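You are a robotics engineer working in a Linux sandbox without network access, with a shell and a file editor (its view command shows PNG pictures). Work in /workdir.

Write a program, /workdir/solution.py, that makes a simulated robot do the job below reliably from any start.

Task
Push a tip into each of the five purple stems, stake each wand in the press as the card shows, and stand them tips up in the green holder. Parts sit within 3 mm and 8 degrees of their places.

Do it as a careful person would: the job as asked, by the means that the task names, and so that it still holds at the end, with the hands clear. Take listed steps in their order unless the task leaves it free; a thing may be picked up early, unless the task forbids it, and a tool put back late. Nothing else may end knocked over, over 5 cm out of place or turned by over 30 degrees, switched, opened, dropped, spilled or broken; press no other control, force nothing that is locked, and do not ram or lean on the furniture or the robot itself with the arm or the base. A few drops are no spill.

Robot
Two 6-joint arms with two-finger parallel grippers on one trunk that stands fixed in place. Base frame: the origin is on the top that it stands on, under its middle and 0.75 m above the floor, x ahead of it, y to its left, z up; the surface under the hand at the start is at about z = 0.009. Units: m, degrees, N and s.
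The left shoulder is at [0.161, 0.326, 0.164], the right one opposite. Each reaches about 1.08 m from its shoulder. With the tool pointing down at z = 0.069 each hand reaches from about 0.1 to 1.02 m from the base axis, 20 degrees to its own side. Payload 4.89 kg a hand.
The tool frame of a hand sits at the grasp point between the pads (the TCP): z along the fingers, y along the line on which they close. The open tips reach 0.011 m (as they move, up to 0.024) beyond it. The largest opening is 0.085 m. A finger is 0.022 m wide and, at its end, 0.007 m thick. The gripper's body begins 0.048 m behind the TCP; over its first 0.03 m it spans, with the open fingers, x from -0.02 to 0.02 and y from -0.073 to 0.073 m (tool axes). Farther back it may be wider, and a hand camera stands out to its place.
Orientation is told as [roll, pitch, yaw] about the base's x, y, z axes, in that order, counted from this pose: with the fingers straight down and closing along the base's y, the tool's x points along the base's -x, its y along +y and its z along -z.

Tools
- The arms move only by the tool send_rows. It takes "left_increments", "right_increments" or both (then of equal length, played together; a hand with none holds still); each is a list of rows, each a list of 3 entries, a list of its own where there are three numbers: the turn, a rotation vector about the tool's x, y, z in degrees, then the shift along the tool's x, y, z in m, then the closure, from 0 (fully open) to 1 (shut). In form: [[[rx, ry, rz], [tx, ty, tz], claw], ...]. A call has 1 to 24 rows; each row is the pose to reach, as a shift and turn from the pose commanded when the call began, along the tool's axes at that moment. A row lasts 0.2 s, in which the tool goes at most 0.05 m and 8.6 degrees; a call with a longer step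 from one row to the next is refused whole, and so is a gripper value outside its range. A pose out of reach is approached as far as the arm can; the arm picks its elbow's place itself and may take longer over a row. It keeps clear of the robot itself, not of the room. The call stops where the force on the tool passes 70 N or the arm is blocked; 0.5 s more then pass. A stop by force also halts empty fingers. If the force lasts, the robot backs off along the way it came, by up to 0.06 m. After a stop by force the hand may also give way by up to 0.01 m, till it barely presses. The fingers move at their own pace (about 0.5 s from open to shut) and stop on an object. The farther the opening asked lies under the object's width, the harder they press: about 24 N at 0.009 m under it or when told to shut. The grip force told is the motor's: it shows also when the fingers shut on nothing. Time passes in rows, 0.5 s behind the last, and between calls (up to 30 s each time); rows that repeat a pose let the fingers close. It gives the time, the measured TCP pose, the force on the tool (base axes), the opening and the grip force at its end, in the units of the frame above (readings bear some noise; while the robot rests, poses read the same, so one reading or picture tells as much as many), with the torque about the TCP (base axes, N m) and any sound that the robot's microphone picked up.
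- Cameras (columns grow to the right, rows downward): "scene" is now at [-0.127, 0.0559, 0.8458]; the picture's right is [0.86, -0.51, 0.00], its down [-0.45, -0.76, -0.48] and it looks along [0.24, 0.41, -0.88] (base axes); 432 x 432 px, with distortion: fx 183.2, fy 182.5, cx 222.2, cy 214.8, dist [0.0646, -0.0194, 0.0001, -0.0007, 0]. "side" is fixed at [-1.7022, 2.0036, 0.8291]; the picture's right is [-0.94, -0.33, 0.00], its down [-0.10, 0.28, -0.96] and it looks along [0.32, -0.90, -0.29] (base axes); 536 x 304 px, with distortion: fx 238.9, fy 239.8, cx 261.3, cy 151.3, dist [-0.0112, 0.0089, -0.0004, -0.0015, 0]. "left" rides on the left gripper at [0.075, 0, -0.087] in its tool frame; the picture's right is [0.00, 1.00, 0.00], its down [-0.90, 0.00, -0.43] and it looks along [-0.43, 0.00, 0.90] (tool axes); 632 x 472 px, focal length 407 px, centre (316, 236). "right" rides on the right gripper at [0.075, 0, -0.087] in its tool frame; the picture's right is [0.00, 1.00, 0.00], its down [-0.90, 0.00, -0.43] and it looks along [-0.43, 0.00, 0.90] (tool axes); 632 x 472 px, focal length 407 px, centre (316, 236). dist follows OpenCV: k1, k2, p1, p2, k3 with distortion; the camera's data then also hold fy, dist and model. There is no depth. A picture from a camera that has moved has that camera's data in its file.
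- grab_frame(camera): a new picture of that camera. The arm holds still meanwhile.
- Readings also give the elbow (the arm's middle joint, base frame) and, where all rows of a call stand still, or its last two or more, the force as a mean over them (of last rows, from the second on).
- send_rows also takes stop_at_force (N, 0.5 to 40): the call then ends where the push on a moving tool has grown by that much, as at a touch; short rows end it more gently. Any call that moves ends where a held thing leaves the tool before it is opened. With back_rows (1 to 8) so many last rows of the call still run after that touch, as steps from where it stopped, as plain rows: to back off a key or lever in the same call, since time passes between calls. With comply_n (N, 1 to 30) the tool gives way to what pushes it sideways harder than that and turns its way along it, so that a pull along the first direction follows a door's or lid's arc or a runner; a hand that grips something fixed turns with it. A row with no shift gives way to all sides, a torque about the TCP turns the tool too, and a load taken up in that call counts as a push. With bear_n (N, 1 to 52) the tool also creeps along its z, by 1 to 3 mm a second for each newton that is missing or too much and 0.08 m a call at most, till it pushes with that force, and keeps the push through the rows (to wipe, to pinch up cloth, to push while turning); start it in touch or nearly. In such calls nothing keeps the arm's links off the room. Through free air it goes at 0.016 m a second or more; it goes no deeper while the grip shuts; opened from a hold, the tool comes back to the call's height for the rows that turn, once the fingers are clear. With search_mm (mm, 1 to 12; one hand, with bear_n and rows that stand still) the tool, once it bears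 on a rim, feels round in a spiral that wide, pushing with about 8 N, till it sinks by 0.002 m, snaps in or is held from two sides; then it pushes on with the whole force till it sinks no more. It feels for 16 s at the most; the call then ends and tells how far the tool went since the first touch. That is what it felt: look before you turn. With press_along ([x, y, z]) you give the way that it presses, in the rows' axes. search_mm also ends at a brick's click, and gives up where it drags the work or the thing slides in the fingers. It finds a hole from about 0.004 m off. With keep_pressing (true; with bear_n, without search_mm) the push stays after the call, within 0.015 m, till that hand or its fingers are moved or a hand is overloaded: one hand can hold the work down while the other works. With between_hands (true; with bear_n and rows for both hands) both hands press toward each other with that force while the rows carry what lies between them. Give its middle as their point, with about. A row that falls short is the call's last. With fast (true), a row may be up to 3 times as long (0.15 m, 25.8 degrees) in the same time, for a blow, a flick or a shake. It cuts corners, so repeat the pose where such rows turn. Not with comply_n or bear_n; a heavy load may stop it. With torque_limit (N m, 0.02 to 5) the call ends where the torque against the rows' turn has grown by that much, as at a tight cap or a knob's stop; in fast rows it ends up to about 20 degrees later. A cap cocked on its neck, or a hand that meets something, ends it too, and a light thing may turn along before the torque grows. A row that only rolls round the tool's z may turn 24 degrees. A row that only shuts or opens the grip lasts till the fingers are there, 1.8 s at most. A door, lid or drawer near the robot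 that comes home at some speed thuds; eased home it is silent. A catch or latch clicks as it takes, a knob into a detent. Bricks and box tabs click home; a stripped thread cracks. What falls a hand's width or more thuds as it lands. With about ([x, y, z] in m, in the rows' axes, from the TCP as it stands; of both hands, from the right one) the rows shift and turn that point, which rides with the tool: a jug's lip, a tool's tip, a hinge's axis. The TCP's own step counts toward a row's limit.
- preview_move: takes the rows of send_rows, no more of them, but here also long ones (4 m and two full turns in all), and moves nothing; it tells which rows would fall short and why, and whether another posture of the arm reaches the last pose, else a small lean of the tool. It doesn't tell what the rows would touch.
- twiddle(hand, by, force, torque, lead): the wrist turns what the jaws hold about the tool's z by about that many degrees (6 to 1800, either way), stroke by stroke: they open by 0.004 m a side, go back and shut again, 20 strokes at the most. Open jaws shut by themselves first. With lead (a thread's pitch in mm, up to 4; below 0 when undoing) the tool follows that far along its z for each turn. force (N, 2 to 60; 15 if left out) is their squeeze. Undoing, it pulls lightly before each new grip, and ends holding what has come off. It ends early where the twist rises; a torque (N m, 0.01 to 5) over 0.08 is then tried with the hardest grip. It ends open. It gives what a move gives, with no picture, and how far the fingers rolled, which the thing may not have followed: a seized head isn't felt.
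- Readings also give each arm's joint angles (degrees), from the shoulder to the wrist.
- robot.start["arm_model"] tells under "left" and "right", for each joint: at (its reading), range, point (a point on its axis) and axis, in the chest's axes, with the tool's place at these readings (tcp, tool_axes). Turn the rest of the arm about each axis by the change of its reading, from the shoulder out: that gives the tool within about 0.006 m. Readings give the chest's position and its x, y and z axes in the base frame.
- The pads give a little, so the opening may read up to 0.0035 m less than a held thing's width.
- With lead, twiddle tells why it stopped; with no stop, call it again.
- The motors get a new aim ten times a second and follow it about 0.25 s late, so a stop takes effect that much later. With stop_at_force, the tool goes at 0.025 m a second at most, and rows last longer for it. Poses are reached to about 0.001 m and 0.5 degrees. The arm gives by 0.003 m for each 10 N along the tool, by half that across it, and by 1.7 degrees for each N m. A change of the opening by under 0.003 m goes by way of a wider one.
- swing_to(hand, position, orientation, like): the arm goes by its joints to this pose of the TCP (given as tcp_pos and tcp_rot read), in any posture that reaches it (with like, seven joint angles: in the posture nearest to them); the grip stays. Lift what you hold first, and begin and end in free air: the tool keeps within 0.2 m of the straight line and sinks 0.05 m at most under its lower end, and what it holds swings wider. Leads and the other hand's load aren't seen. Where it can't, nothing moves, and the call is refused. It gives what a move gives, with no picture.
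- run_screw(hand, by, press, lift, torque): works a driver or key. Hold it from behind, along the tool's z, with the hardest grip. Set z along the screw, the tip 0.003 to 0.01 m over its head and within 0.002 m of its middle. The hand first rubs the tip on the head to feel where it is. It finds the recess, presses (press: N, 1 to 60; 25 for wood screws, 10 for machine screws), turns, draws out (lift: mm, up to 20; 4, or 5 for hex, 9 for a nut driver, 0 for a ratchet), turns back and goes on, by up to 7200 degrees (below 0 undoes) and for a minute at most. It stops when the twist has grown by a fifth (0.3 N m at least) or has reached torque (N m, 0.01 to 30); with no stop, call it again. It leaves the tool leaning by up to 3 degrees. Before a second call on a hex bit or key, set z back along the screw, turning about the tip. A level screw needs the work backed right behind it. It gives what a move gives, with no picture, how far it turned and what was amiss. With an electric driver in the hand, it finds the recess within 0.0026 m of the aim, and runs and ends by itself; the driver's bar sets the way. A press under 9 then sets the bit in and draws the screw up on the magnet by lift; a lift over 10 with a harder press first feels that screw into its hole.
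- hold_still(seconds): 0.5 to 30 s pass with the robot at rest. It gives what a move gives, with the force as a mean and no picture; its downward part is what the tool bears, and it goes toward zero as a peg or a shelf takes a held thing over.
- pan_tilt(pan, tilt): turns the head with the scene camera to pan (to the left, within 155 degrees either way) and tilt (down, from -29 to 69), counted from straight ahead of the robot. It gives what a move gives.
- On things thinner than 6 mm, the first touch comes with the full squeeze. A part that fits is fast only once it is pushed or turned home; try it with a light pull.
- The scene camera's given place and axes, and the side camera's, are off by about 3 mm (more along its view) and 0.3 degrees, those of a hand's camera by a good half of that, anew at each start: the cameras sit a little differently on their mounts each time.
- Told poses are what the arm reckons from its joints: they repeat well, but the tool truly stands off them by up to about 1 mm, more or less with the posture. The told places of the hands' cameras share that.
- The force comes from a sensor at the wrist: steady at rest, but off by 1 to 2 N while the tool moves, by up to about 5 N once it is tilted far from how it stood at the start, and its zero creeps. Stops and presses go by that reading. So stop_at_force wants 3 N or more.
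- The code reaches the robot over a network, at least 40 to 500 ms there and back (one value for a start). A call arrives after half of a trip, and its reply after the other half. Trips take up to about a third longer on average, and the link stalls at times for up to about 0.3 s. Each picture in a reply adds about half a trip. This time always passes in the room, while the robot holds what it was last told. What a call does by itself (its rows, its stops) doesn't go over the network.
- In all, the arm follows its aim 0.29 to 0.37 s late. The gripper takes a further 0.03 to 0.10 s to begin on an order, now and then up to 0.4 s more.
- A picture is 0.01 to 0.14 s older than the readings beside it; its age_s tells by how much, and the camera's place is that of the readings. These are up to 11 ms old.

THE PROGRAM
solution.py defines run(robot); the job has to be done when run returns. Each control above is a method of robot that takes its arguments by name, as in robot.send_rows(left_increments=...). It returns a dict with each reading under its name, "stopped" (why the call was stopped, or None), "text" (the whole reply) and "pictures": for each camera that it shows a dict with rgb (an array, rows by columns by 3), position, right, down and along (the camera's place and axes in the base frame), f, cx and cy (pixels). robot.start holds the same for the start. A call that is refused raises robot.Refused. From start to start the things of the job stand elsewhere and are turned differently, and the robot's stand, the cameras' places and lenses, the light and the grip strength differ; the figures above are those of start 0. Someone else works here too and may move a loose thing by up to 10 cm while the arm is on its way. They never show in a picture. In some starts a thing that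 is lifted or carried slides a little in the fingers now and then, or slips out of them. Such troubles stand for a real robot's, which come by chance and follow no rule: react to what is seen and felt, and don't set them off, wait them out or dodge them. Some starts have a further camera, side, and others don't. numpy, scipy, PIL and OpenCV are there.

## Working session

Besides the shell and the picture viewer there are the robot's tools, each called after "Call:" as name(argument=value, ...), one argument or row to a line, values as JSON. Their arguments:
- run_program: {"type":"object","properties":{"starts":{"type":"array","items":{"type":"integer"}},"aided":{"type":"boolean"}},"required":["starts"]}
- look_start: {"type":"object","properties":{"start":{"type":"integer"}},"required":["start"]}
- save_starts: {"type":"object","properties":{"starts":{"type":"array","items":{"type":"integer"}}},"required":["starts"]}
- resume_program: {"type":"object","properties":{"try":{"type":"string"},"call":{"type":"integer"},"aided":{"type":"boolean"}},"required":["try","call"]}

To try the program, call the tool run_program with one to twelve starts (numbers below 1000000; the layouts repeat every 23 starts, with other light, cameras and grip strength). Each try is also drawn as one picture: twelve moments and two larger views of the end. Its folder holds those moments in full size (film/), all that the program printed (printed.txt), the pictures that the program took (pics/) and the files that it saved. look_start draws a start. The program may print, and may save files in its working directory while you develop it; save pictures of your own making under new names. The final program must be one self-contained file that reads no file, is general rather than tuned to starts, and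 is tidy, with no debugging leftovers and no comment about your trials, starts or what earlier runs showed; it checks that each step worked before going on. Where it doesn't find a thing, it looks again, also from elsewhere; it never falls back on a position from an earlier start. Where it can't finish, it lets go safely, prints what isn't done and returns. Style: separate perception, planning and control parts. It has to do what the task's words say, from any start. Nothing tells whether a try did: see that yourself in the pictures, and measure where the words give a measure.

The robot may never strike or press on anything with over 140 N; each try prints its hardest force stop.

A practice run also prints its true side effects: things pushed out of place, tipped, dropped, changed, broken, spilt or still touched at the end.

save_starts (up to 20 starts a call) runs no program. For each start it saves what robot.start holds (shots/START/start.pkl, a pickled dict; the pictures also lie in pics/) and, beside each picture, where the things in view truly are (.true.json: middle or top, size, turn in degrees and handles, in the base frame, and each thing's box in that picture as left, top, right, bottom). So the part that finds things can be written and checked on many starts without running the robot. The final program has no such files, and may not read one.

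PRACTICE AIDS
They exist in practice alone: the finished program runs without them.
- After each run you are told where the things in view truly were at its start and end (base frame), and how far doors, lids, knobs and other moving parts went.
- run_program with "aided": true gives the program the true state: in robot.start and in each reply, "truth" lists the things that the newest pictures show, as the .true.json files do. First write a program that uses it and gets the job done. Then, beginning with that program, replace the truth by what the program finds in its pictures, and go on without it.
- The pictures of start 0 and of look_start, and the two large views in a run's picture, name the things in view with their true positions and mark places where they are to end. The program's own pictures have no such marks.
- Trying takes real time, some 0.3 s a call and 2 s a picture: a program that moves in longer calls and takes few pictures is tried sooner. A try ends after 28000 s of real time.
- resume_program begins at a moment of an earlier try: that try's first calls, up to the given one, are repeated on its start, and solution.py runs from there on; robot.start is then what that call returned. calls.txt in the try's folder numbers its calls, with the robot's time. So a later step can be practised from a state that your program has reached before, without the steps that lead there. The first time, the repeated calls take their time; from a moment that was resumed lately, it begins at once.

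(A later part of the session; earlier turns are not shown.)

```bash
cd /workdir && cat src/10_head.py src/20_view.py src/21_outline.py
```

```text
"""Tip, stake and rack five lip-gloss wands.

Parts: dimensions, geometry, perception, planning, control, the job.
Lengths are in metres; angles are in degrees unless they are joint angles.
"""
import contextlib
import copy
import functools
import itertools
from dataclasses import dataclass

import cv2
import numpy as np
from scipy import ndimage
from scipy.optimize import linear_sum_assignment
from scipy.spatial.transform import Rotation

# ======================================================================
# Dimensions
# ======================================================================

X, Y, Z = np.eye(3)
WANDS = 5

# A stem is a cap with a hollow shaft; a tip is a head on a shank.
CAP_R, CAP_LEN = 0.009, 0.021
SHAFT_R, STEM_LEN = 0.00275, 0.054
HEAD_R, HEAD_LEN = 0.0027, 0.022
SHANK_R, SHANK_LEN = 0.0012, 0.006
TIP_LEN = HEAD_LEN + SHANK_LEN
WAND_LEN = STEM_LEN + HEAD_LEN

# The station in its own frame: origin on the bench under the anvil, x toward the stop.
RACK_Y = {"yellow": 0.285, "black": 0.355, "green": -0.285}
HOLE_X = -0.024 + 0.042 * np.arange(WANDS)
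RACK_X, RACK_HALF, RACK_TOP = (-0.045, 0.165), 0.017, 0.020
HOLE_R, HOLE_FLOOR = 0.0100, 0.011
PLATE_TOP, ANVIL_HALF, ANVIL_TOP = 0.010, (0.009, 0.040), 0.051
GROOVE_Y, GROOVE_Z, GROOVE_HALF = 0.015, 0.0457, 0.0037
STOP_X, STOP_HALF, STOP_TOP = 0.0255, 0.022, 0.065
TRIGGER_X, TRIGGER_Y, TRIGGER_TOP = (-0.049, -0.025), (-0.021, 0.027), 0.037
BENCH_EDGE = 0.43
CARD_FOOT, CARD_HALF, CARD_RISE = (0.25, 0.225), 0.18, (0.137, 0.238)
CARD_LINE = (0.008, 0.164, 0.0245)  # the left end of its red line, from the middle of its foot

# Boxes are (x0, x1, y0, y1, z0, z1); tubes are (radius, points).
PRESS_BOXES = [
    (-0.062, 0.124, -0.160, 0.160, 0, PLATE_TOP),
    (-ANVIL_HALF[0], ANVIL_HALF[0], -ANVIL_HALF[1], ANVIL_HALF[1], 0, ANVIL_TOP),
    (STOP_X, STOP_X + 0.005, -STOP_HALF, STOP_HALF, 0, STOP_TOP),
    (STOP_X, 0.110, -0.020, 0.020, 0, 0.022),
    (*TRIGGER_X, *TRIGGER_Y, 0, TRIGGER_TOP),
    (0.168, 0.248, -0.035, 0.035, 0, 0.042),
]
MIRRORED_BOXES = [
    (-0.032, 0.032, 0.080, 0.104, 0, 0.078),
    (-0.058, 0.058, 0.080, 0.104, 0, 0.028),
    (-0.024, 0.024, 0.104, 0.155, 0.02, 0.071),
    (-0.013, 0.013, 0.155, 0.205, 0.033, 0.059),
    (-0.047, 0.021, 0.215, 0.221, 0, 0.068),
    (-0.047, -0.041, 0.135, 0.221, 0, 0.068),
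]
MIRRORED_TUBES = [
    (0.006, [(0, 0.070, GROOVE_Z), (0, 0.080, GROOVE_Z)]),
    (0.001, [(0, 0.040, GROOVE_Z), (0, 0.070, GROOVE_Z)]),
    (0.005, [(0, 0.218, GROOVE_Z), (0, 0.223, GROOVE_Z)]),
    (0.009, [(0.019, 0.115, 0.07), (0.019, 0.115, 0.102)]),
    (0.009, [(0.019, 0.146, 0.07), (0.019, 0.146, 0.102)]),
    (0.006, [(0.019, 0.146, 0.080), (0.057, 0.171, 0.085), (0.093, 0.171, 0.087), (0.126, 0.162, 0.078),
             (0.150, 0.143, 0.067), (0.176, 0.100, 0.050), (0.191, 0.065, 0.036), (0.197, 0.035, 0.026)]),
    (0.006, [(0.019, 0.115, 0.080), (0.056, 0.140, 0.084), (0.078, 0.142, 0.088), (0.107, 0.137, 0.085),
             (0.132, 0.127, 0.074), (0.151, 0.103, 0.059), (0.167, 0.071, 0.040), (0.177, 0.035, 0.026)]),
]
ROOM_BOXES = [
    (-0.45, 0.45, -2.0, 0.6, -0.1, 0),
    (0.37, 0.60, -2.0, 2.0, 0, 2.0),
    (0.20, 0.30, -0.225, -0.175, 0, 0.052),
    (-0.09, 0.23, -1.2, -0.32, 0, 0.030),
    (-0.07, 0.18, -1.2, -0.48, 0, 0.090),
    (0.20, 0.40, -1.2, -0.47, 0, 0.300),
]

# The gripper.
FULL_GAP = 0.085
PAD_HALF, PAD_THICK, PAD_LEN = 0.011, 0.007, 0.0375
TOOL_DOWN = np.diag([-1.0, 1.0, -1.0])


# ======================================================================
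# Geometry
# ======================================================================

def norm(v):
    return np.linalg.norm(v, axis=-1)


def unit(v):
    v = np.asarray(v, float)
    return v / np.maximum(norm(v), 1e-12)[..., None]


def lattice(*ranges):
    return np.array(list(itertools.product(*ranges)), float)


def heading(angle):
    return np.array([np.cos(np.radians(angle)), np.sin(np.radians(angle)), 0.0])


def turn(axis, angle):
    return Rotation.from_rotvec(unit(axis) * np.radians(angle)).as_matrix()


def angle_between(a, b):
    return np.degrees(np.arccos(np.clip(unit(a) @ unit(b), -1, 1)))


def across(axis):
    """Two unit vectors square to the axis and to each other; the first is level unless the axis is upright."""
    first = unit(np.cross(axis, X) if abs(axis[2]) > 0.9 else np.cross(Z, axis))
    return first, np.cross(axis, first)


@dataclass(frozen=True, eq=False)
class Pose:
    p: np.ndarray
    R: np.ndarray

    def apply(self, points):
        return np.asarray(points, float) @ self.R.T + self.p

    def local(self, points):
        return (np.asarray(points, float) - self.p) @ self.R

    def inverse(self):
        return Pose(-self.p @ self.R, self.R.T)

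    def __mul__(self, other):
        return Pose(self.apply(other.p), self.R @ other.R)

    def shifted(self, shift):
        return Pose(self.p + shift, self.R)

    def rotvec(self):
        return Rotation.from_matrix(self.R).as_rotvec(degrees=True)

    @staticmethod
    def of(numbers):
        """From a shift and a rotation vector."""
        return Pose(np.array(numbers[:3], float), Rotation.from_rotvec(numbers[3:], degrees=True).as_matrix())


def between(start, goal, share):
    twist = Rotation.from_rotvec(share * (start.inverse() * goal).rotvec(), degrees=True)
    return Pose(start.p + share * (goal.p - start.p), start.R @ twist.as_matrix())


def straight_line(start, goal, step=0.006):
    return [between(start, goal, share) for share in np.linspace(0, 1, 2 + int(norm(goal.p - start.p) / step))]


@dataclass(frozen=True, eq=False)
class Rod:
    """Where a stem, a tip or a wand is: the middle of its lower end, and the way it points."""
    foot: np.ndarray
    axis: np.ndarray

    def at(self, length):
        return self.foot + np.multiply.outer(length, self.axis)

    def moved(self, pose):
        return Rod(pose.apply(self.foot), pose.R @ self.axis)

    @property
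    def lean(self):
        return angle_between(self.axis, Z)


CAMERA_MOUNT = Pose(np.array([0.075, 0.0, -0.087]), turn(Y, -25.5) @ turn(Z, 90))


def finger_reach(gap):
    """How far the finger ends lie beyond the TCP at this opening."""
    return np.sqrt(0.0575 ** 2 - (gap / 2 - 0.0057) ** 2) - 0.033


def segment_distance(points, starts, ends):
    """Distances from n points to m segments, n by m."""
    along = ends - starts
    offset = points[:, None] - starts
    share = np.clip((offset * along).sum(-1) / np.maximum((along * along).sum(-1), 1e-12), 0, 1)
    return norm(offset - share[..., None] * along)


def box_distance(points, boxes):
    """Signed distances from n points to m upright boxes, n by m."""
    out = np.maximum(boxes[:, 0::2] - points[:, None], points[:, None] - boxes[:, 1::2])
    return norm(np.maximum(out, 0)) + np.minimum(out.max(-1), 0)


# ======================================================================
# Perception
# ======================================================================

class View:
    """One picture and where it was taken from; for the hand's camera also the tool's pose and opening."""

    OPPONENTS = {"purple": (0.45, -1, 0.55), "yellow": (0.5, 0.5, -1), "green": (-0.6, 1, -0.4)}

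    def __init__(self, picture, tool=None, gap=FULL_GAP):
        self.rgb = np.asarray(picture["rgb"])
        self.size = np.array(self.rgb.shape[1::-1])
        axes = np.c_[picture["right"], picture["down"], picture["along"]]
        self.camera = Pose(np.array(picture["position"], float), Rotation.from_matrix(axes).as_matrix())
        self.focal = np.array([picture["f"], picture.get("fy", picture["f"])])
        self.centre = np.array([picture["cx"], picture["cy"]]) - 0.5
        self.distortion = np.array(picture.get("dist", np.zeros(5)), float)
        self.tool, self.gap = tool, gap
        pixels = self.rgb[::4, ::4].reshape(-1, 3).astype(np.float32) + 1
        pale = pixels[(pixels.min(1) > 0.6 * pixels.max(1)) & (pixels.min(1) > 50) & (pixels.max(1) < 250)]
        self.gains = np.median(pale[:, 1:2] / pale, axis=0) if len(pale) else np.ones(3, np.float32)

    def from_tool(self):
        """The same view in the tool's frame."""
        view = copy.copy(self)
        view.tool, view.camera = Pose.of(np.zeros(6)), self.tool.inverse() * self.camera
        return view

    def balanced(self):
        return cv2.GaussianBlur(self.rgb * self.gains, (0, 0), 0.7)

    def strength(self, colour):
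        """How much of the colour each pixel has, on a scale that mixes evenly across an edge."""
        if colour == "white":
            return self.balanced().min(-1)
        return self.balanced() @ np.float32(self.OPPONENTS[colour])

    def mask(self, colour):
        red, green, blue = np.moveaxis(self.balanced(), -1, 0)
        lead, share = {"purple": (np.minimum(1.6 * (red - green), blue - green), 0.028),
                       "yellow": (np.minimum(red, green) - blue, 0.16),
                       "green": (green - np.maximum(red, blue), 0.08),
                       "red": (red - green - 1.5 * np.abs(green - blue), 0.05)}[colour]
        return lead > share * (red + green + blue) + 3.5

    def pixels(self, seen):
        """Where points given in the camera's frame lie in a picture without distortion."""
        return self.centre + self.focal * seen[..., :2] / np.maximum(seen[..., 2:], 1e-3)

    def project(self, points):
        return self.pixels(self.camera.local(points))

    def rays(self, pixels):
        flat = ((np.asarray(pixels, float) - self.centre) / self.focal).reshape(-1, 1, 2)
        flat = cv2.undistortPoints(flat, np.eye(3), self.distortion)[:, 0]
        return unit(np.c_[flat, np.ones(len(flat))] @ self.camera.R.T)

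    def on_level(self, pixels, height):
        rays = self.rays(pixels)
        return self.camera.p + rays * ((height - self.camera.p[2]) / np.minimum(rays[:, 2:], -1e-3))


def blobs(mask, least):
    """The pixels (column, row) of each patch that has at least so many."""
    labels, _ = ndimage.label(mask)
    patches = [np.argwhere(labels[box] == k)[:, ::-1] + (box[1].start, box[0].start)
               for k, box in enumerate(ndimage.find_objects(labels), 1)]
    return [patch for patch in patches if len(patch) >= least]


def sight_station(views):
    """The station's rough pose from the longest green and yellow bars on the bench, or None."""
    bars = {}
    for view, colour in itertools.product(views, ("green", "yellow")):
        for patch in blobs(ndimage.binary_closing(view.mask(colour), iterations=2), 40):
            points = view.on_level(patch, 0.7 * RACK_TOP)
            along = np.linalg.eigh(np.cov(points.T))[1][:, -1]
            along *= np.sign(along[0])
            axes = np.c_[along, np.cross(Z, along), Z]
            low, high = np.percentile(points @ axes, [1, 99], axis=0)
            length, width = (high - low)[:2]
            if 0.10 < length < 0.25 and 0.02 < width < min(0.065, length / 2.5) and norm(points[0]) < 1.2:
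                bars.setdefault(colour, []).append((abs(length - np.ptp(RACK_X)), axes @ (low + high) / 2, along))
    best = {colour: min(found, key=lambda bar: bar[0]) for colour, found in bars.items()}
    if not best:
        return None
    colour = min(best, key=lambda name: best[name][0])
    _, middle, along = best[colour]
    if len(best) == 2 and max(bar[0] for bar in best.values()) < 0.02:
        along = unit(np.cross(best["yellow"][1] - best["green"][1], Z))
    axes = np.c_[along, np.cross(Z, along), Z]
    return Pose((middle - axes @ (np.mean(RACK_X), RACK_Y[colour], 0)) * (1, 1, 0), axes)


def block(x, y, z):
    return lattice(x, y, z)


def drum(radius, low, high):
    """Corners of a many-sided prism round the z axis."""
    ring = radius * np.array([heading(angle) for angle in range(0, 360, 10)])
    return np.r_[ring + low * Z, ring + high * Z]


def gripper_solids(gap):
    """Convex pieces round what the gripper hides from its own camera, in the tool's frame."""
    end, inner = finger_reach(gap), gap / 2
    pad = block((-PAD_HALF, PAD_HALF), (inner + 0.001, inner + PAD_THICK + 0.001), (end - PAD_LEN, end + 0.001))
    back = block((-0.009, 0.009), (inner + 0.002, inner + 0.016), (end - 0.055, end - 0.005))
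    links = np.r_[block((-0.016, 0.016), (inner + 0.001, inner + 0.034), (end - 0.055, end - 0.037)),
                  block((-0.020, 0.020), (0.008, 0.068 + 0.11 * gap), [-0.072])]
    return [solid * (1, side, 1) for solid in (pad, back, links) for side in (1, -1)]


def hull_of(pixels):
    """Indices of the convex hull's corners, and the outward normals of the sides that follow them."""
    corners = cv2.convexHull(pixels.astype(np.float32), returnPoints=False)[:, 0]
    sides = unit(pixels[np.roll(corners, -1)] - pixels[corners])
    normals = sides[:, ::-1] * (1, -1)
    return corners, normals * np.sign(((pixels[corners] - pixels.mean(0)) * normals).sum())


def outside(points, pixels):
    """How far the points lie outside the convex hull of the pixels."""
    corners, normals = hull_of(pixels)
    return (points @ normals.T - (pixels[corners] * normals).sum(1)).max(-1)


def in_sight(view, pixels, border=4):
    """Which pixels lie in the picture and not behind the gripper."""
    seen = np.all((pixels > border) & (pixels < view.size - 1 - border), axis=-1)
    for solid in gripper_solids(view.gap):
        seen &= outside(pixels, view.project(view.tool.apply(solid))) > 0
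    return seen


def outline(view, solids, seen, spacing=2.5):
    """Points along the outline of a body of convex pieces that has this pose before the camera: in the body's
    frame, in the picture, and their outward normals there."""
    flats = [view.pixels(seen.apply(solid)) for solid in solids]
    found = []
    for solid, flat in zip(solids, flats):
        corners, normals = hull_of(flat)
        loop = np.r_[corners, corners[0]]
        marks = np.r_[0, np.cumsum(norm(np.diff(flat[loop], axis=0)))]
        count = int(np.clip(marks[-1] / spacing, 4, 400))
        place = np.interp((np.arange(count) + 0.5) * marks[-1] / count, marks, range(len(loop)))
        side, share = place.astype(int), place[:, None] % 1
        points = solid[loop[side]] * (1 - share) + solid[loop[side + 1]] * share
        pixels = view.pixels(seen.apply(points))
        keep = in_sight(view, pixels) & (seen.apply(points)[:, 2] > 0.02)
        for other in flats:
            if other is not flat:
                keep &= outside(pixels, other) > 1.0
        found.append((points[keep], pixels[keep], normals[side][keep]))
    return tuple(np.concatenate(part) for part in zip(*found))


def sample(image, pixels):
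    return ndimage.map_coordinates(image, [pixels[..., 1], pixels[..., 0]], order=1, mode="nearest", output=float)


def find_edges(image, pixels, normals, reach):
    """Along each normal, where the image falls most steeply: how far out that is, and by how much a pixel."""
    steps = np.arange(-reach - 2, reach + 2.1, 0.5)
    profiles = sample(image, pixels[:, None] + steps[:, None] * normals[:, None])
    fall = -2 * ndimage.gaussian_filter1d(profiles, 1.4, axis=1, order=1, mode="nearest")
    peak = 4 + np.argmax(fall[:, 4:-4], axis=1)
    before, at, after = (fall[np.arange(len(peak)), peak + k] for k in (-1, 0, 1))
    offsets = steps[peak] + 0.25 * (after - before) / np.maximum(2 * at - before - after, 1e-6)
    return np.clip(offsets, -reach, reach), at * (at >= np.maximum(before, after))


@dataclass
class Fit:
    """The fitted values, the points of the body's outline that were looked for, and by how many pixels
    each misses an edge."""
    values: np.ndarray
    points: np.ndarray
    misses: np.ndarray

    def support(self, low=-np.inf, high=np.inf, unseen=0.0):
        """The share of the outline between two heights of the body that lies on an edge."""
        some = self.misses[(self.points[:, 2] >= low) & (self.points[:, 2] <= high)]
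        return float(np.mean(some < 1.3)) if len(some) > 3 else unseen


def fit_outline(views, colour, solids, place, spread, reaches=(8, 4, 2.5, 2), shown=None):
    """The values for which place(values, view), the body's pose before the camera, lays its outline on the
    colour's edges. The values are expected to lie within about the spread of zero.
    shown(points) tells which points of the body can be seen."""
    spread = np.asarray(spread, float)
    images = [view.strength(colour) for view in views]
    scaled = np.zeros(len(spread) + 1)
    for reach in reaches:
        matches = []
        for view, image in zip(views, images):
            points, pixels, normals = outline(view, solids, place(scaled[:-1] * spread, view))
            if shown is not None:
                points, pixels, normals = (part[shown(points)] for part in (points, pixels, normals))
            offsets, falls = find_edges(image, pixels, normals, reach)
            matches.append((view, points, pixels + offsets[:, None] * normals, normals, falls))
        trust = np.clip(np.concatenate([match[-1] for match in matches]) / 4 - 0.4, 0, 1)
        if trust.sum() < 8:
            return Fit(scaled[:-1] * spread, np.concatenate([match[1] for match in matches]), trust + np.inf)

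        def misses(guess):
            return np.concatenate([
                ((view.pixels(place(guess[:-1] * spread, view).apply(points)) - edges) * normals).sum(1)
                for view, points, edges, normals, _ in matches]) + 0.15 * guess[-1]

        for _ in range(4):
            miss = misses(scaled)
            slopes = np.array([misses(scaled + 0.01 * step) - miss for step in np.eye(len(scaled))]) / 0.01
            weights = trust / (1 + (miss / (0.3 * reach)) ** 2)
            scaled -= np.linalg.solve(slopes * weights @ slopes.T + np.eye(len(scaled)), slopes * weights @ miss + scaled)
    FITS.append((matches, misses(scaled), trust, scaled[-1] * 0.15))  # dev
    del FITS[:-3]  # dev
    return Fit(scaled[:-1] * spread, np.concatenate([match[1] for match in matches]),
               np.where(trust > 0, np.abs(misses(scaled)), np.inf))


FITS = []  # dev
RACK_SOLIDS = [block(RACK_X, (-RACK_HALF, RACK_HALF), (0, RACK_TOP))]
GROOVE_BANKS = [block((-ANVIL_HALF[0], ANVIL_HALF[0]), sides, [ANVIL_TOP])
                for sides in ((0.0025, GROOVE_Y - GROOVE_HALF), (GROOVE_Y + GROOVE_HALF, ANVIL_HALF[1]))]


def on_rack_top(points):
    return points[:, 2] > RACK_TOP - 1e-4


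def before_trigger(points):
    """Which edges of the anvil stand out against the black trigger."""
    return (points[:, 0] < -0.003) & (points[:, 1] < TRIGGER_Y[1] - 0.003)


def level_pose(values):
    """From a shift and a turn about the vertical."""
    return Pose(np.array(values[:3]), turn(Z, values[3]))


def fit_fixture(views, name, guess, spread, reaches):
    """The pose of a rack, or of the press, and the support for it."""
    def place(values, view):
        return view.camera.inverse() * guess * level_pose(values)

    if name == "press":
        fit = fit_outline(views, "white", GROOVE_BANKS, place, spread, reaches, before_trigger)
    else:
        fit = fit_outline(views, name, RACK_SOLIDS, place, spread, reaches, on_rack_top)
    return guess * level_pose(fit.values), fit.support()


def calibrate(views, rack, turn_spread):
    """The camera's pose on the tool and the yellow rack's pose, from views of the rack from all round."""
    def place(values, view):
        return (view.tool * CAMERA_MOUNT * Pose.of(values[:6])).inverse() * rack * level_pose(values[6:])

    spread = (0.002, 0.002, 0.003, 0.3, 0.3, 0.3, 0.01, 0.01, 0.0003, turn_spread)
    fit = fit_outline(views, "yellow", RACK_SOLIDS, place, spread, (16, 8, 4, 2.5, 2))
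    return CAMERA_MOUNT * Pose.of(fit.values[:6]), rack * level_pose(fit.values[6:]), fit.support()


def fixture_shift(view, station, name):
    """How far a rack or the press seems to lie off its place in this view; the arm's posture makes the difference."""
    guess = station * Pose(RACK_Y.get(name, 0) * Y, np.eye(3))
    pose, support = fit_fixture([view], name, guess, (0.001, 0.001, 0.00002, 0.01), (5, 3, 2))
    log("   shift", name, ((pose.p - guess.p) * 1000).round(2), round(support, 2))  # dev
    return (pose.p - guess.p) * (support > 0.6 and norm(pose.p - guess.p) < 0.0016)
```

```bash
cd /workdir && cat src/22_parts.py
```

```text
STEM_SOLIDS = [np.r_[drum(CAP_R - 0.0007, 0, CAP_LEN), drum(CAP_R, 0.0007, CAP_LEN)],
               drum(SHAFT_R, CAP_LEN, STEM_LEN - 0.0003)]
STEM_CORE = np.r_[drum(0.7 * CAP_R, 0.003, CAP_LEN - 0.002)[::6], np.outer(np.linspace(0.027, 0.051, 12), Z)]


def rod_frame(rod):
    return Pose(rod.foot, np.column_stack([*across(rod.axis), rod.axis]))


def directions(count):
    """Unit vectors spread evenly over the sphere."""
    heights = np.linspace(-1, 1, count)
    return np.array([np.sqrt(1 - z * z) * heading(137.508 * k) + z * Z for k, z in enumerate(heights)])


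def nudged(rod, values):
    """The rod shifted, and turned about a point near its middle."""
    pivot = rod.at(0.02)
    return Rod(rod.foot - pivot, rod.axis).moved(Pose.of(values).shifted(pivot))


def fit_stem(views, rod, spread, shown, reaches=(8, 4, 2.5, 2)):
    """The stem near this rod, and its fit."""
    fit = fit_outline(views, "purple", STEM_SOLIDS,
                      lambda values, view: view.camera.inverse() * rod_frame(nudged(rod, values)), spread, reaches, shown)
    return nudged(rod, fit.values), fit


def uncovered(rod, tipped):
    """Tells which points of a stem are not down in a rack's hole, in the shade at its foot or behind its tip."""
    floor = RACK_TOP + 0.002 if rod.lean < 45 and rod.foot[2] > HOLE_FLOOR / 2 else 0.002
    top = STEM_LEN - 0.001 if tipped else np.inf
    return lambda points: (rod_frame(rod).apply(points)[:, 2] > floor) & (points[:, 2] < top)


def crossing(origins, rays):
    """The point nearest to all rays, and how far it is from the farthest."""
    flat = np.eye(3) - rays[:, :, None] * rays[:, None, :]
    point = np.linalg.solve(flat.sum(0) + 1e-9 * np.eye(3), np.einsum("kij,kj->i", flat, origins))
    return point, norm(np.einsum("kij,kj->ki", flat, point - origins)).max()


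class Shadow:
    """What is purple in a view, leaving out the drawings on the card."""

    def __init__(self, view, card):
        self.view = view
        mask = ndimage.binary_closing(view.mask("purple"), iterations=2)
        for patch in blobs(ndimage.binary_fill_holes(mask) & ~mask, 1):
            mask[patch[:, 1], patch[:, 0]] = np.median(view.rgb[patch[:, 1], patch[:, 0]]) < 50
        self.mask = mask.astype(np.float32)
        self.open = np.zeros(mask.shape, np.uint8)
        self.open[2:-2, 2:-2] = 1
        self.hide(view.tool, gripper_solids(view.gap))
        self.hide(card, [np.array([(share * CARD_RISE[0], y, share * CARD_RISE[1])
                                   for share in np.linspace(0.25, 1, 12)
                                   for y in np.linspace(-CARD_HALF, CARD_HALF, 20)])])

    def hide(self, pose, solids):
        for solid in solids:
            seen = self.view.camera.local(pose.apply(solid))
            pixels = self.view.pixels(seen[seen[:, 2] > 0.01])
            if len(pixels) > 2:
                cv2.fillConvexPoly(self.open, cv2.convexHull(np.round(pixels).astype(np.int32)), 0)

    def caps(self):
        """For each thick spot, the ray to it and how far off it would be if it were a cap."""
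        depth = cv2.GaussianBlur(ndimage.distance_transform_edt(self.mask), (0, 0), 1.5)
        spots = np.argwhere((depth > 4) & (depth == ndimage.maximum_filter(depth, 11)))
        return [(self.view.rays(spot[::-1])[0], CAP_R * self.view.focal[0] / (depth[tuple(spot)] + 1)) for spot in spots]

    def votes(self, points):
        """For each point 1 on purple, -1 off it and 0 out of sight."""
        pixels = self.view.project(points)
        return (2 * sample(self.mask, pixels) - 1) * sample(self.open, pixels)

    def vote(self, rod):
        return self.votes(rod_frame(rod).apply(STEM_CORE)).mean()


def guess_stems(shadows):
    """Rods where two views agree on a cap, each pointing the way that is most purple."""
    caps = [(shadow.view.camera.p, *cap) for shadow in shadows for cap in shadow.caps()]
    ways = directions(700)
    for pair in itertools.combinations(caps, 2):
        origins, rays, ranges = (np.array(part) for part in zip(*pair))
        if norm(origins[0] - origins[1]) < 0.03:
            continue
        middle, miss = crossing(origins, rays)
        sizes = norm(middle - origins) / ranges
        if miss < 0.003 and 0 < middle[2] < 0.12 and sizes.min() > 0.55 and sizes.max() < 1.7:
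            shafts = middle + ways[:, None] * np.linspace(0.014, 0.041, 10)[:, None]
            scores = sum(shadow.votes(shafts).mean(1) for shadow in shadows)
            axis = ways[np.argmax(np.where(shafts[:, -1, 2] > -0.002, scores, -np.inf))]
            yield Rod(middle - CAP_LEN / 2 * axis, axis)


def find_stems(views, card, tipped):
    """Every stem that at least two of the views show, however it stands or lies."""
    shadows = [Shadow(view, card) for view in views]

    def votes(rod):
        return np.array([shadow.vote(rod) for shadow in shadows])

    stems = []
    for guess in sorted(guess_stems(shadows), key=lambda rod: -votes(rod).sum()):
        if votes(guess).sum() < 0.7:
            continue
        showing = list(itertools.compress(views, votes(guess) > 0))
        rod, _ = fit_stem(showing, guess, (0.003,) * 3 + (10,) * 3, uncovered(guess, tipped), (8, 4))
        rod, fit = fit_stem(showing, rod, (0.003,) * 3 + (10,) * 3, uncovered(rod, tipped), (6, 3, 2))
        support = fit.support()
        log("   stem?", rod.foot.round(4), rod.axis.round(2), round(support, 2), votes(rod).round(1))  # dev
        if support > 0.45 and (votes(rod) > 0.3).sum() >= 2 and votes(rod).sum() > 1:
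            stems.append(rod)
            for shadow in shadows:
                shadow.hide(rod_frame(rod), STEM_SOLIDS)
    return stems


def refit_stem(view, rod, tipped):
    """The stem as this one view shows it, if it is still within a few millimetres of the rod; else None."""
    sight = unit(rod.at(CAP_LEN) - view.camera.p)
    sideways = unit(np.cross(sight, Z))
    ways = np.array([sideways, np.cross(sideways, sight if sight[2] > -0.45 else Z)])

    def moved(values):
        return nudged(rod, np.r_[values[:2] @ ways, values[2] * Z])

    fit = fit_outline([view], "purple", STEM_SOLIDS, lambda values, _: view.camera.inverse() * rod_frame(moved(values)),
                      (0.001, 0.001, 2), (9, 6, 4, 2.5, 2), uncovered(rod, tipped))
    supports = fit.support(), fit.support(CAP_LEN + 0.001, unseen=1), fit.support(STEM_LEN - 0.001, unseen=1)
    log("   refit", ((moved(fit.values).foot - rod.foot) * 1000).round(2), np.round(supports, 2), len(fit.points))  # dev
    return moved(fit.values) if supports[0] > 0.68 and min(supports) > 0.35 else None


def fit_held_stem(view, hold):
    """Where the stem is between the fingers, in the tool's frame, or None if it isn't to be seen there."""
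    view = view.from_tool()

    def lit(points):
        points = rod_frame(hold).apply(points)
        return (np.abs(points[:, 0]) > PAD_HALF + 0.001) | (points[:, 2] > finger_reach(view.gap) + 0.001)

    found, fit = fit_stem([view], hold, (0.0001, 0.0005, 0.0001, 0.3, 0.1, 0.3), lit, (5, 3, 2))
    log("   held", ((found.foot - hold.foot) * 1000).round(2), round(angle_between(found.axis, hold.axis), 1), round(fit.support(), 2), len(fit.points))  # dev
    return found if fit.support() > 0.7 else hold


TIP_PROFILE = [(0.0021, SHANK_LEN), (0.0026, 0.011), (HEAD_R, 0.015), (0.0023, 0.021), (0.0012, TIP_LEN - 0.0004)]
TIP_SOLIDS = [drum(SHANK_R, 0.0002, SHANK_LEN), np.concatenate([drum(radius, z, z) for radius, z in TIP_PROFILE])]


def fit_tip(views, rod, spread, floor=-1.0, reaches=(4, 2.5, 2)):
    fit = fit_outline(views, "white", TIP_SOLIDS,
                      lambda values, view: view.camera.inverse() * rod_frame(nudged(rod, values)),
                      spread, reaches, lambda points: rod_frame(rod).apply(points)[:, 2] > floor)
    return nudged(rod, fit.values), fit


def streaks(view):
    """For each small bright streak, the rays to its two ends."""
    white = view.strength("white")
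    above = cv2.morphologyEx(white, cv2.MORPH_TOPHAT, cv2.getStructuringElement(cv2.MORPH_ELLIPSE, (15, 15)))
    peak = cv2.dilate(above, np.ones((7, 7)))
    found = []
    for patch in blobs((above > 0.1 * white + 4) & (above > 0.45 * peak), 25):
        spreads, ways = np.linalg.eigh(np.cov(patch.T))
        along = (patch - patch.mean(0)) @ ways[:, 1]
        if spreads[1] > 4 * spreads[0] > 2 and np.ptp(along) < 80:
            found.append(view.rays(patch.mean(0) + np.outer([along.min(), along.max()], ways[:, 1])))
    return found


def guess_tips(views):
    """Rods where two views agree on a bright streak of a tip's length."""
    sights = [(view.camera.p, streaks(view)) for view in views]
    for (first, some), (second, others) in itertools.combinations(sights, 2):
        for one, other, order in itertools.product(some, others, (1, -1)):
            if abs(unit(np.cross(one.sum(0), other.sum(0))) @ (first - second)) > 0.003:
                continue
            ends, misses = zip(*(crossing(np.array([first, second]), np.array(rays)) for rays in zip(one, other[::order])))
            middle, axis = np.mean(ends, axis=0), unit(ends[1] - ends[0])
            if max(misses) < 0.003 and 0.019 < norm(ends[1] - ends[0]) < 0.032 and -0.002 < middle[2] < 0.09:
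                yield Rod(middle - TIP_LEN / 2 * axis, axis)


def bright_width(views, rod, lengths):
    """How wide the bright streak along the rod is at these lengths."""
    widths = []
    for view in views:
        points = rod.at(np.asarray(lengths))
        pixels = view.project(points)
        metre = 1000 * (view.project(points + 0.001 * unit(np.cross(rod.axis, points - view.camera.p))) - pixels)
        edges = [find_edges(view.strength("white"), pixels + side * 0.0016 * metre, side * unit(metre), 3)[0] for side in (1, -1)]
        widths += list((0.0032 + sum(edges) / norm(metre))[in_sight(view, pixels)])
    return np.median(widths) if widths else np.inf


def shank_first(views, rod):
    """The rod or its reverse, whichever has the thinner end at its foot."""
    rods = (rod, Rod(rod.at(TIP_LEN), -rod.axis))
    log("   ends", [round(1000 * bright_width(views, rod, np.linspace(0.003, 0.005, 5)), 2) for rod in rods])  # dev
    return min(rods, key=lambda rod: bright_width(views, rod, np.linspace(0.003, 0.005, 5)))


def settled_tip(views, rod):
    """The tip laid flat, if it lies on the bench, the press's plate or a rack."""
    middle, axis = rod.at(TIP_LEN / 2), unit(rod.axis * (1, 1, 0))
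    for level in HEAD_R + np.array([0, PLATE_TOP, RACK_TOP]):
        if abs(rod.axis[2]) < 0.17 and abs(middle[2] - level) < 0.002:
            flat = Rod(np.r_[middle[:2], level] - TIP_LEN / 2 * axis, axis)
            return fit_tip(views, flat, (0.001, 0.001, 0, 0, 0, 3))[0]
    return rod


def find_tips(views, known):
    """Every loose tip that at least two of the views show, away from the known capsules."""
    tips, taken = [], list(known)
    for guess in guess_tips(views):
        if Capsules(taken).distance(guess.at([TIP_LEN / 2]))[0] < 0.001:
            continue
        rod, fit = fit_tip(views, guess, (0.002,) * 3 + (8,) * 3)
        if fit.support() > 0.7:
            rod, fit = fit_tip(views, shank_first(views, rod), (0.001,) * 3 + (4,) * 3)
            log("   tip?", rod.at(0.014).round(4), rod.axis.round(2), round(fit.support(), 2))  # dev
            taken += part_capsules(rod, TIP_LEN)
            tips += [settled_tip(views, rod)] if fit.support() > 0.8 else []
    return tips


def find_card(views, station):
    """The card's pose from the red line along its foot, or None."""
    usual = station * Pose(np.r_[CARD_FOOT, 0], np.eye(3))
    pixels = [(view, np.argwhere(view.mask("red"))[:, ::-1]) for view in views]
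    points = usual.local(np.concatenate([np.zeros((0, 3))] + [
        view.on_level(some, CARD_LINE[2]) for view, some in pixels if len(some)]))
    points = points[(np.abs(points[:, 0]) < 0.12) & (np.abs(points[:, 1]) < CARD_HALF + 0.1)]
    if len(points) < 100:
        return None
    bands = []
    for angle in np.arange(-30, 30.1, 0.5):
        counts, edges = np.histogram(points @ heading(angle), np.arange(-0.2, 0.2, 0.001))
        counts = ndimage.gaussian_filter1d(counts.astype(float), 2)
        bands.append((counts.max(), angle, edges[np.argmax(counts)]))
    _, angle, far = max(bands)
    spans = np.sort(points[np.abs(points @ heading(angle) - far) < 0.004] @ heading(angle + 90))
    line = max(np.split(spans, np.nonzero(np.diff(spans) > 0.015)[0] + 1), key=len)
    if np.ptp(line) < 0.08:
        return None
    end = spans[spans < line[0] + 2 * CARD_LINE[1]][-3]
    return usual * level_pose((0, 0, 0, angle)) * Pose(np.r_[far - CARD_LINE[0], end - CARD_LINE[1], 0], np.eye(3))
```

```bash
cd /workdir && cat src/30_kin.py
```

```text
# ======================================================================
# Planning
# ======================================================================

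HOVER = 0.045  # how far above a part the hand stops to look at it


class ArmModel:
    """Kinematics of one arm, elbow up and wrist down. Joint angles are in radians."""

    LOW = np.radians([-165, -85, 12, -55, 18, -172])
    HIGH = np.radians([165, 95, 157.5, 262, 162, 172])

    def __init__(self, model, chest):
        point = np.array(model["point"]) + chest
        tcp = np.array(model["tcp"]) + chest
        hinge = np.array(model["axis"][1])

        def in_plane(v):
            return norm(v - (v @ hinge) * hinge)

        self.base = point[0]
        self.guard = 0.024  # the room that the robot keeps between the hand and the arm's foot
        self.shoulder_offset = abs((point[1] - point[0]) @ hinge)
        self.wrist_offset = abs((point[5] - point[0]) @ hinge)
        self.upper = in_plane(point[3] - point[1])
        self.fore = in_plane(point[4] - point[3])
        self.wrist = abs((tcp - point[5]) @ np.array(model["axis"][5]))
        self.tool = abs((tcp - point[5]) @ np.array(model["axis"][6]))

    def _chain(self, q):
        out = np.array([np.cos(q[0]), np.sin(q[0]), 0.0])
        left = np.array([-out[1], out[0], 0.0])
        elbow = self.base + self.upper * (np.sin(q[1]) * out + np.cos(q[1]) * Z)
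        wrist = elbow + self.fore * (np.sin(q[1] + q[2]) * out + np.cos(q[1] + q[2]) * Z)
        dip = q[1] + q[2] - q[3]
        link = np.cos(dip) * out - np.sin(dip) * Z
        centre = wrist - self.wrist_offset * left + self.wrist * link
        z = -np.sin(q[4]) * (np.sin(dip) * out + np.cos(dip) * Z) - np.cos(q[4]) * left
        x = np.sin(q[5]) * np.cross(z, link) - np.cos(q[5]) * link
        return left, elbow, wrist, centre, Pose(centre + self.tool * z, np.c_[x, np.cross(z, x), z])

    def pose(self, q):
        return self._chain(q)[-1]

    def joints(self, pose):
        """The joint angles that give the pose, or None."""
        z = pose.R[:, 2]
        centre = pose.p - self.tool * z - self.base
        radius = norm(centre[:2])
        if radius < self.wrist_offset + 0.02:
            return None
        pan = np.arctan2(centre[1], centre[0]) + np.arcsin(self.wrist_offset / radius)
        out = np.array([np.cos(pan), np.sin(pan), 0.0])
        dip = (np.arctan2(-z @ out, -z[2]) + np.pi) % (2 * np.pi) - np.pi
        link = np.cos(dip) * out - np.sin(dip) * Z
        far, high = (centre - self.wrist * link) @ out, centre[2] - self.wrist * link[2]
        cosine = (far ** 2 + high ** 2 - self.upper ** 2 - self.fore ** 2) / (2 * self.upper * self.fore)
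        if abs(cosine) > 1:
            return None
        elbow = np.arccos(cosine)
        lift = np.arctan2(far, high) - np.arctan2(self.fore * np.sin(elbow), self.upper + self.fore * cosine)
        bend = np.arccos(np.clip(z[0] * out[1] - z[1] * out[0], -1, 1))
        roll = np.arctan2(-pose.R[:, 1] @ link, -pose.R[:, 0] @ link)
        q = np.array([pan, lift, elbow, lift + elbow - dip, bend, roll])
        return q if np.all((q > self.LOW) & (q < self.HIGH)) else None

    def links(self, q):
        """Capsules (start, end, radius) from the arm's foot to its flange."""
        left, elbow, wrist, centre, pose = self._chain(q)
        side = -self.shoulder_offset * left
        bend = wrist - self.wrist_offset * left
        return [(self.base * [1, 1, 0], self.base - 0.09 * Z, 0.074),
                (self.base, self.base + 1.03 * side, 0.062),
                (self.base + side, elbow + side, 0.050),
                (elbow + 1.1 * side, elbow, 0.058),
                (elbow, wrist, 0.042),
                (wrist + 0.01 * left, bend, 0.045),
                (bend + 0.2 * (bend - centre), centre, 0.045),
                (centre - 0.02 * pose.R[:, 2], centre + 0.07 * pose.R[:, 2], 0.043)]


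def finger_points(gap):
    """Points over both fingers, in the tool's frame."""
    end, inner = finger_reach(gap), gap / 2
    depths = np.r_[np.arange(0, 0.02, 0.0025), np.linspace(0.02, PAD_LEN, 5)]
    one = np.r_[lattice(np.linspace(-PAD_HALF, PAD_HALF, 7), [inner, inner + PAD_THICK], end - depths),
                lattice(np.linspace(-0.007, 0.007, 4), [inner + 0.013], end - 0.006 - depths)]
    return np.r_[one, one * [1, -1, 1]]


def body_spheres(gap):
    """Spheres (x, y, z, radius) over the finger linkage, the body and the camera, in the tool's frame."""
    end, inner = finger_reach(gap), gap / 2
    knuckle = (0.056 + 0.11 * gap, -0.067 - 0.28 * gap)
    outer_link = np.linspace((inner + 0.025, end - 0.050), knuckle, 7)
    inner_link = np.linspace((inner + 0.008, end - 0.044), (0.013, -0.077), 7)
    spheres = []
    for link in (outer_link, inner_link):
        for k, (y, z) in enumerate(link):
            half = 0.008 if k < 2 else 0.013
            spheres += [(x, side * y, z, 0.009) for x in (-half, 0, half) for side in (-1, 1)]
    spheres += [(0, y, -0.068, 0.022) for y in (-0.018, 0, 0.018)]
    spheres += [(0.022 * heading(a)[0], 0.022 * heading(a)[1], -0.112, 0.019) for a in range(0, 360, 45)]
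    spheres += [(0, 0, z, 0.040) for z in (-0.13, -0.15)]
    spheres += [(-0.046, y, z, 0.016) for y in (-0.008, 0.008) for z in (-0.092, -0.113)]
    spheres += [(0.082, y, -0.099, 0.021) for y in (-0.012, 0.012)] + [(0.052, 0, -0.113, 0.014)]
    return np.array(spheres)


def capsule_spheres(capsules):
    return np.concatenate([np.c_[np.linspace(a, b, n), np.full(n, r)]
                           for a, b, r in capsules for n in [2 + int(norm(b - a) / r)]])


class Capsules:
    def __init__(self, capsules):
        self.starts, self.ends, self.radii = (np.array(part, float) for part in zip(*capsules))

    def distance(self, points):
        middle = points.mean(0)
        rough = segment_distance(middle[None], self.starts, self.ends)[0] - self.radii
        near = rough <= max(norm(points - middle).max() + 0.05, rough.min())
        return (segment_distance(points, self.starts[near], self.ends[near]) - self.radii[near]).min(1)


def part_capsules(rod, length):
    """Capsules round a tip, a stem or a wand, told apart by their length."""
    if length == TIP_LEN:
        return [(rod.at(HEAD_R), rod.at(length - HEAD_R), HEAD_R)]
    return [(rod.at(0.005), rod.at(CAP_LEN - 0.005), CAP_R + 0.001), (rod.at(CAP_LEN), rod.at(length - 0.002), SHAFT_R)]


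class Obstacles:
    """The station, the card, the loose parts and the rest of the robot, as a distance field."""

    def __init__(self, station, card, capsules=()):
        self.station = station
        boxes = PRESS_BOXES + ROOM_BOXES + MIRRORED_BOXES
        boxes = boxes + [(a, b, -d, -c, e, f) for a, b, c, d, e, f in MIRRORED_BOXES]
        for y in RACK_Y.values():
            boxes.append((*RACK_X, y - RACK_HALF, y + RACK_HALF, 0, RACK_TOP))
            boxes.append((RACK_X[0] - 0.024, RACK_X[1] + 0.024, y - 0.012, y + 0.012, 0, 0.002))
            boxes.append((RACK_X[0] - 0.018, RACK_X[1] + 0.018, y - 0.005, y + 0.005, 0, 0.005))
        self.boxes = np.array(boxes, float)
        tubes = [(station.apply(np.multiply(a, side)), station.apply(np.multiply(b, side)), radius)
                 for radius, points in MIRRORED_TUBES for a, b in zip(points, points[1:])
                 for side in ([1, 1, 1], [1, -1, 1])]
        self.capsules = Capsules(tubes + list(capsules))
        self.card_face = card * Pose(np.zeros(3), turn(Y, angle_between(Z, (CARD_RISE[0], 0, CARD_RISE[1]))))
        self.card_box = np.array([[-0.002, 0.06, -CARD_HALF - 0.005, CARD_HALF + 0.005, 0, norm(CARD_RISE) + 0.004]])

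    def distance(self, points):
        local = self.station.local(points)
        middle = local.mean(0)
        rough = box_distance(middle[None], self.boxes)[0]
        near = rough <= max(norm(local - middle).max() + 0.05, rough.min())
        return np.minimum.reduce([box_distance(local, self.boxes[near]).min(1), self.capsules.distance(points),
                                  box_distance(self.card_face.local(points), self.card_box)[:, 0]])


class Planner:
    """Judges poses and finds ways for one arm among given obstacles."""

    BODY_MARGIN, ARM_MARGIN = 0.003, 0.012

    def __init__(self, arm, obstacles, gap, load=()):
        self.arm, self.obstacles = arm, obstacles
        self.fingers, self.body = finger_points(gap), body_spheres(gap)
        self.load = capsule_spheres(load) if load else None

    def rooms(self, pose):
        """The least room round the fingers, and round the rest of hand and arm; below zero where it can't be."""
        q = self.arm.joints(pose)
        if q is None:
            return -1.0, -1.0
        body, radii = pose.apply(self.body[:, :3]), self.body[:, 3]
        room = (self.obstacles.distance(body) - radii).min() - self.BODY_MARGIN
        if room < -0.004:
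            return room, room
        fingers, links = pose.apply(self.fingers), self.arm.links(q)
        limb = capsule_spheres(links[3:])
        return self.obstacles.distance(fingers).min(), min(
            room,
            (self.obstacles.distance(limb[:, :3]) - limb[:, 3]).min() - self.ARM_MARGIN,
            (Capsules(links[3:5]).distance(body) - radii).min() - self.ARM_MARGIN,
            (Capsules(links[:3]).distance(body) - radii).min() - self.arm.guard,
            Capsules(links[:2]).distance(fingers[::7]).min() - self.arm.guard)

    def load_room(self, pose):
        if self.load is None:
            return np.inf
        return (self.obstacles.distance(pose.apply(self.load[:, :3])) - self.load[:, 3]).min()

    def clearance(self, pose):
        return min(*self.rooms(pose), self.load_room(pose))

    def strain(self, pose):
        """Zero in a comfortable posture, about one for each joint at its limit."""
        q = self.arm.joints(pose)
        slack = np.degrees(np.minimum(q - self.arm.LOW, self.arm.HIGH - q))
        return float((np.clip(1 - slack / [20, 15, 8, 15, 25, 12], 0, 1) ** 2).sum())

    def cost(self, pose, rise):
        """How awkward it is to come down to the pose from so far above it; infinite where that can't be done."""
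        rooms, strain = np.full(2, np.inf), 0.0
        for share in (0, 1, 0.25, 0.6):
            stop = raised(pose, share * rise)
            rooms = np.minimum(rooms, self.rooms(stop))
            if rooms.min() < 0.001:
                return np.inf
            strain = max(strain, self.strain(stop))
        return 1.5 * (np.clip(1 - rooms / (0.005, 0.008), 0, 1) ** 2).sum() + strain

    def travel(self, start, goal):
        """The cost of the joints' way between two poses."""
        q0, q1 = self.arm.joints(start), self.arm.joints(goal)
        return 0.0 if q0 is None else 0.1 * norm(q1 - q0)

    def lookouts(self, target, bearing, tilt, distance):
        """Free poses from which the camera sees the target from about this bearing and tilt, the nearest first."""
        changes = lattice(range(-45, 46, 15), (0, -10, 10, -20), (0, 0.04, 0.08))
        for swing, lean, back in changes[np.argsort(np.abs(changes) @ (1, 1.6, 450), kind="stable")]:
            pose = camera_pose(target, bearing + swing, tilt + lean, distance + back)
            if self.clearance(pose) > 0.012 and self.strain(pose) < 0.5:
                yield pose

    def _free(self, poses, margin):
        """Whether the arm gets along the poses smoothly and with this much room."""
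        if any(self.clearance(poses[k]) < margin for k in sorted(range(len(poses)), key=lambda k: k % 8)):
            return False
        joints = [self.arm.joints(pose) for pose in poses]
        return all(q is not None for q in joints) and np.degrees(np.abs(np.diff(joints, axis=0))).max() < 12

    def _swing(self, start, goal, margin):
        """Free poses from start to goal, turned as the joints would turn them, in a line or in an arc; or None."""
        q0, q1 = self.arm.joints(start), self.arm.joints(goal)
        shares = np.linspace(0, 1, 2 + int(max(norm(goal.p - start.p) / 0.008, np.degrees(np.abs(q1 - q0)).max() / 2.5)))
        arc = [self.arm.pose(q0 + share * (q1 - q0)) for share in shares]
        line = [Pose(start.p + share * (goal.p - start.p), pose.R) for share, pose in zip(shares, arc)]
        arc = [Pose(np.r_[a.p[:2], max(a.p[2], b.p[2])], a.R) for a, b in zip(arc, line)]
        return next((poses for poses in (line, arc) if self._free(poses, margin)), None)

    def _retreats(self, pose, margin):
        """Straight legs from the pose to where there is more room, the roomiest first."""
        ways = [Z, -pose.R[:, 2]] + [unit(heading(angle) + rise * Z) for angle in range(0, 360, 45) for rise in (0.2, 1.5)]
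        ends = sorted((pose.shifted(far * way) for way in ways for far in (0.03, 0.08)), key=self.clearance, reverse=True)
        legs = (straight_line(pose, end) for end in ends if self.clearance(end) > 0.004)
        return list(itertools.islice((leg for leg in legs if self._free(leg, margin)), 4))

    def _detour(self, outs, ins):
        """Legs out along one retreat and in along another, by way of poses picked by chance; or None."""
        chance = np.random.default_rng(0)
        trees = [[leg] for leg in outs], [[leg] for leg in ins]
        q0, q1 = (self.arm.joints(legs[0][-1]) for legs in (outs, ins))
        for tried in range(400):
            via = self.arm.pose(q0 + chance.random() * (q1 - q0) + chance.normal(0, 0.15 + tried / 1000, 6))
            if self.clearance(via) < 0.012:
                continue
            ways = []
            for tree in trees:
                for legs in sorted(tree, key=lambda legs: self.travel(legs[-1][-1], via))[:2]:
                    swing = self._swing(legs[-1][-1], via, 0.004)
                    if swing:
                        tree.append(legs + [swing])
                        ways.append(tree[-1])
                        break
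            if len(ways) == 2:
                return ways[0] + [leg[::-1] for leg in ways[1][::-1]]
        return None

    def way(self, start, goal):
        """Legs of poses from start to goal: up, across and down, no higher than needed. None if there is no way."""
        low, top = sorted((start.p[2], goal.p[2]))
        levels = [low] + [top + rise for rise in (0, 0.02, 0.04, 0.07, 0.10, 0.14, 0.19, 0.25)]
        tightest = {start: min(self.clearance(start) - 0.001, 0.0), goal: -0.001}

        @functools.lru_cache(None)
        def rising(pose, level, margin):
            leg = straight_line(pose, raised(pose, max(level - pose.p[2], 0)))
            return leg if self.clearance(leg[-1]) >= margin and self._free(leg, tightest[pose]) else None

        for margin, level in itertools.product((0.009, 0.004), levels):
            up, down = rising(start, level, margin), rising(goal, level, margin)
            swing = up and down and self._swing(up[-1], down[-1], margin)
            if swing:
                return [up, swing, down[::-1]]
        outs, ins = (self._retreats(pose, tightest[pose]) for pose in (start, goal))
        return self._detour(outs, ins) if outs and ins else None


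def raised(pose, rise):
    """The pose so far above this one that a part between the fingers stays between them."""
    return pose.shifted(rise * unit(Z - pose.R[2, 1] * pose.R[:, 1]))


def carried(pose, rod, goal, hinge=None):
    """Where the pose gets to if it goes along with the rod to the goal, turned only about the hinge if there is one."""
    twist = np.cross(rod.axis, goal.axis)
    twist = twist if hinge is None else (twist @ hinge) * hinge
    axes = turn(twist, np.degrees(np.arctan2(norm(twist), rod.axis @ goal.axis)))
    return Pose(goal.foot + axes @ (pose.p - rod.foot), axes @ pose.R)


def probes(radius):
    """Level offsets at which to try a hole: none at first, then two rings."""
    return [np.zeros(3)] + [size * radius * heading(angle + 30 * size) for size in (1, 2) for angle in range(0, 360, 60)]


def camera_pose(target, bearing, tilt, distance):
    """The tool's pose when its camera faces the target from this bearing, so far tilted from the vertical."""
    cos, sin = heading(tilt)[:2]
    along, right = -sin * heading(bearing) - cos * Z, np.cross(heading(bearing), Z)
    axes = np.c_[right, np.cross(along, right), along] @ CAMERA_MOUNT.R.T
    return Pose(target - distance * along - axes @ CAMERA_MOUNT.p, axes)


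def grip_axes(axis, closing, slant):
    """Tool axes for a grip on a rod. At slant 0 the fingers come end on over its top; above 0 the camera is
    on the side of its top, below 0 on the side of its foot."""
    side = np.cross(axis, closing)
    cos, sin = heading(slant)[:2]
    return np.c_[cos * side + sin * axis, closing, sin * side - cos * axis]


def finger_end_pose(point, axes, gap):
    """The pose that puts the middle between the finger ends at the point."""
    return Pose(point - finger_reach(gap) * axes[:, 2], axes)
```

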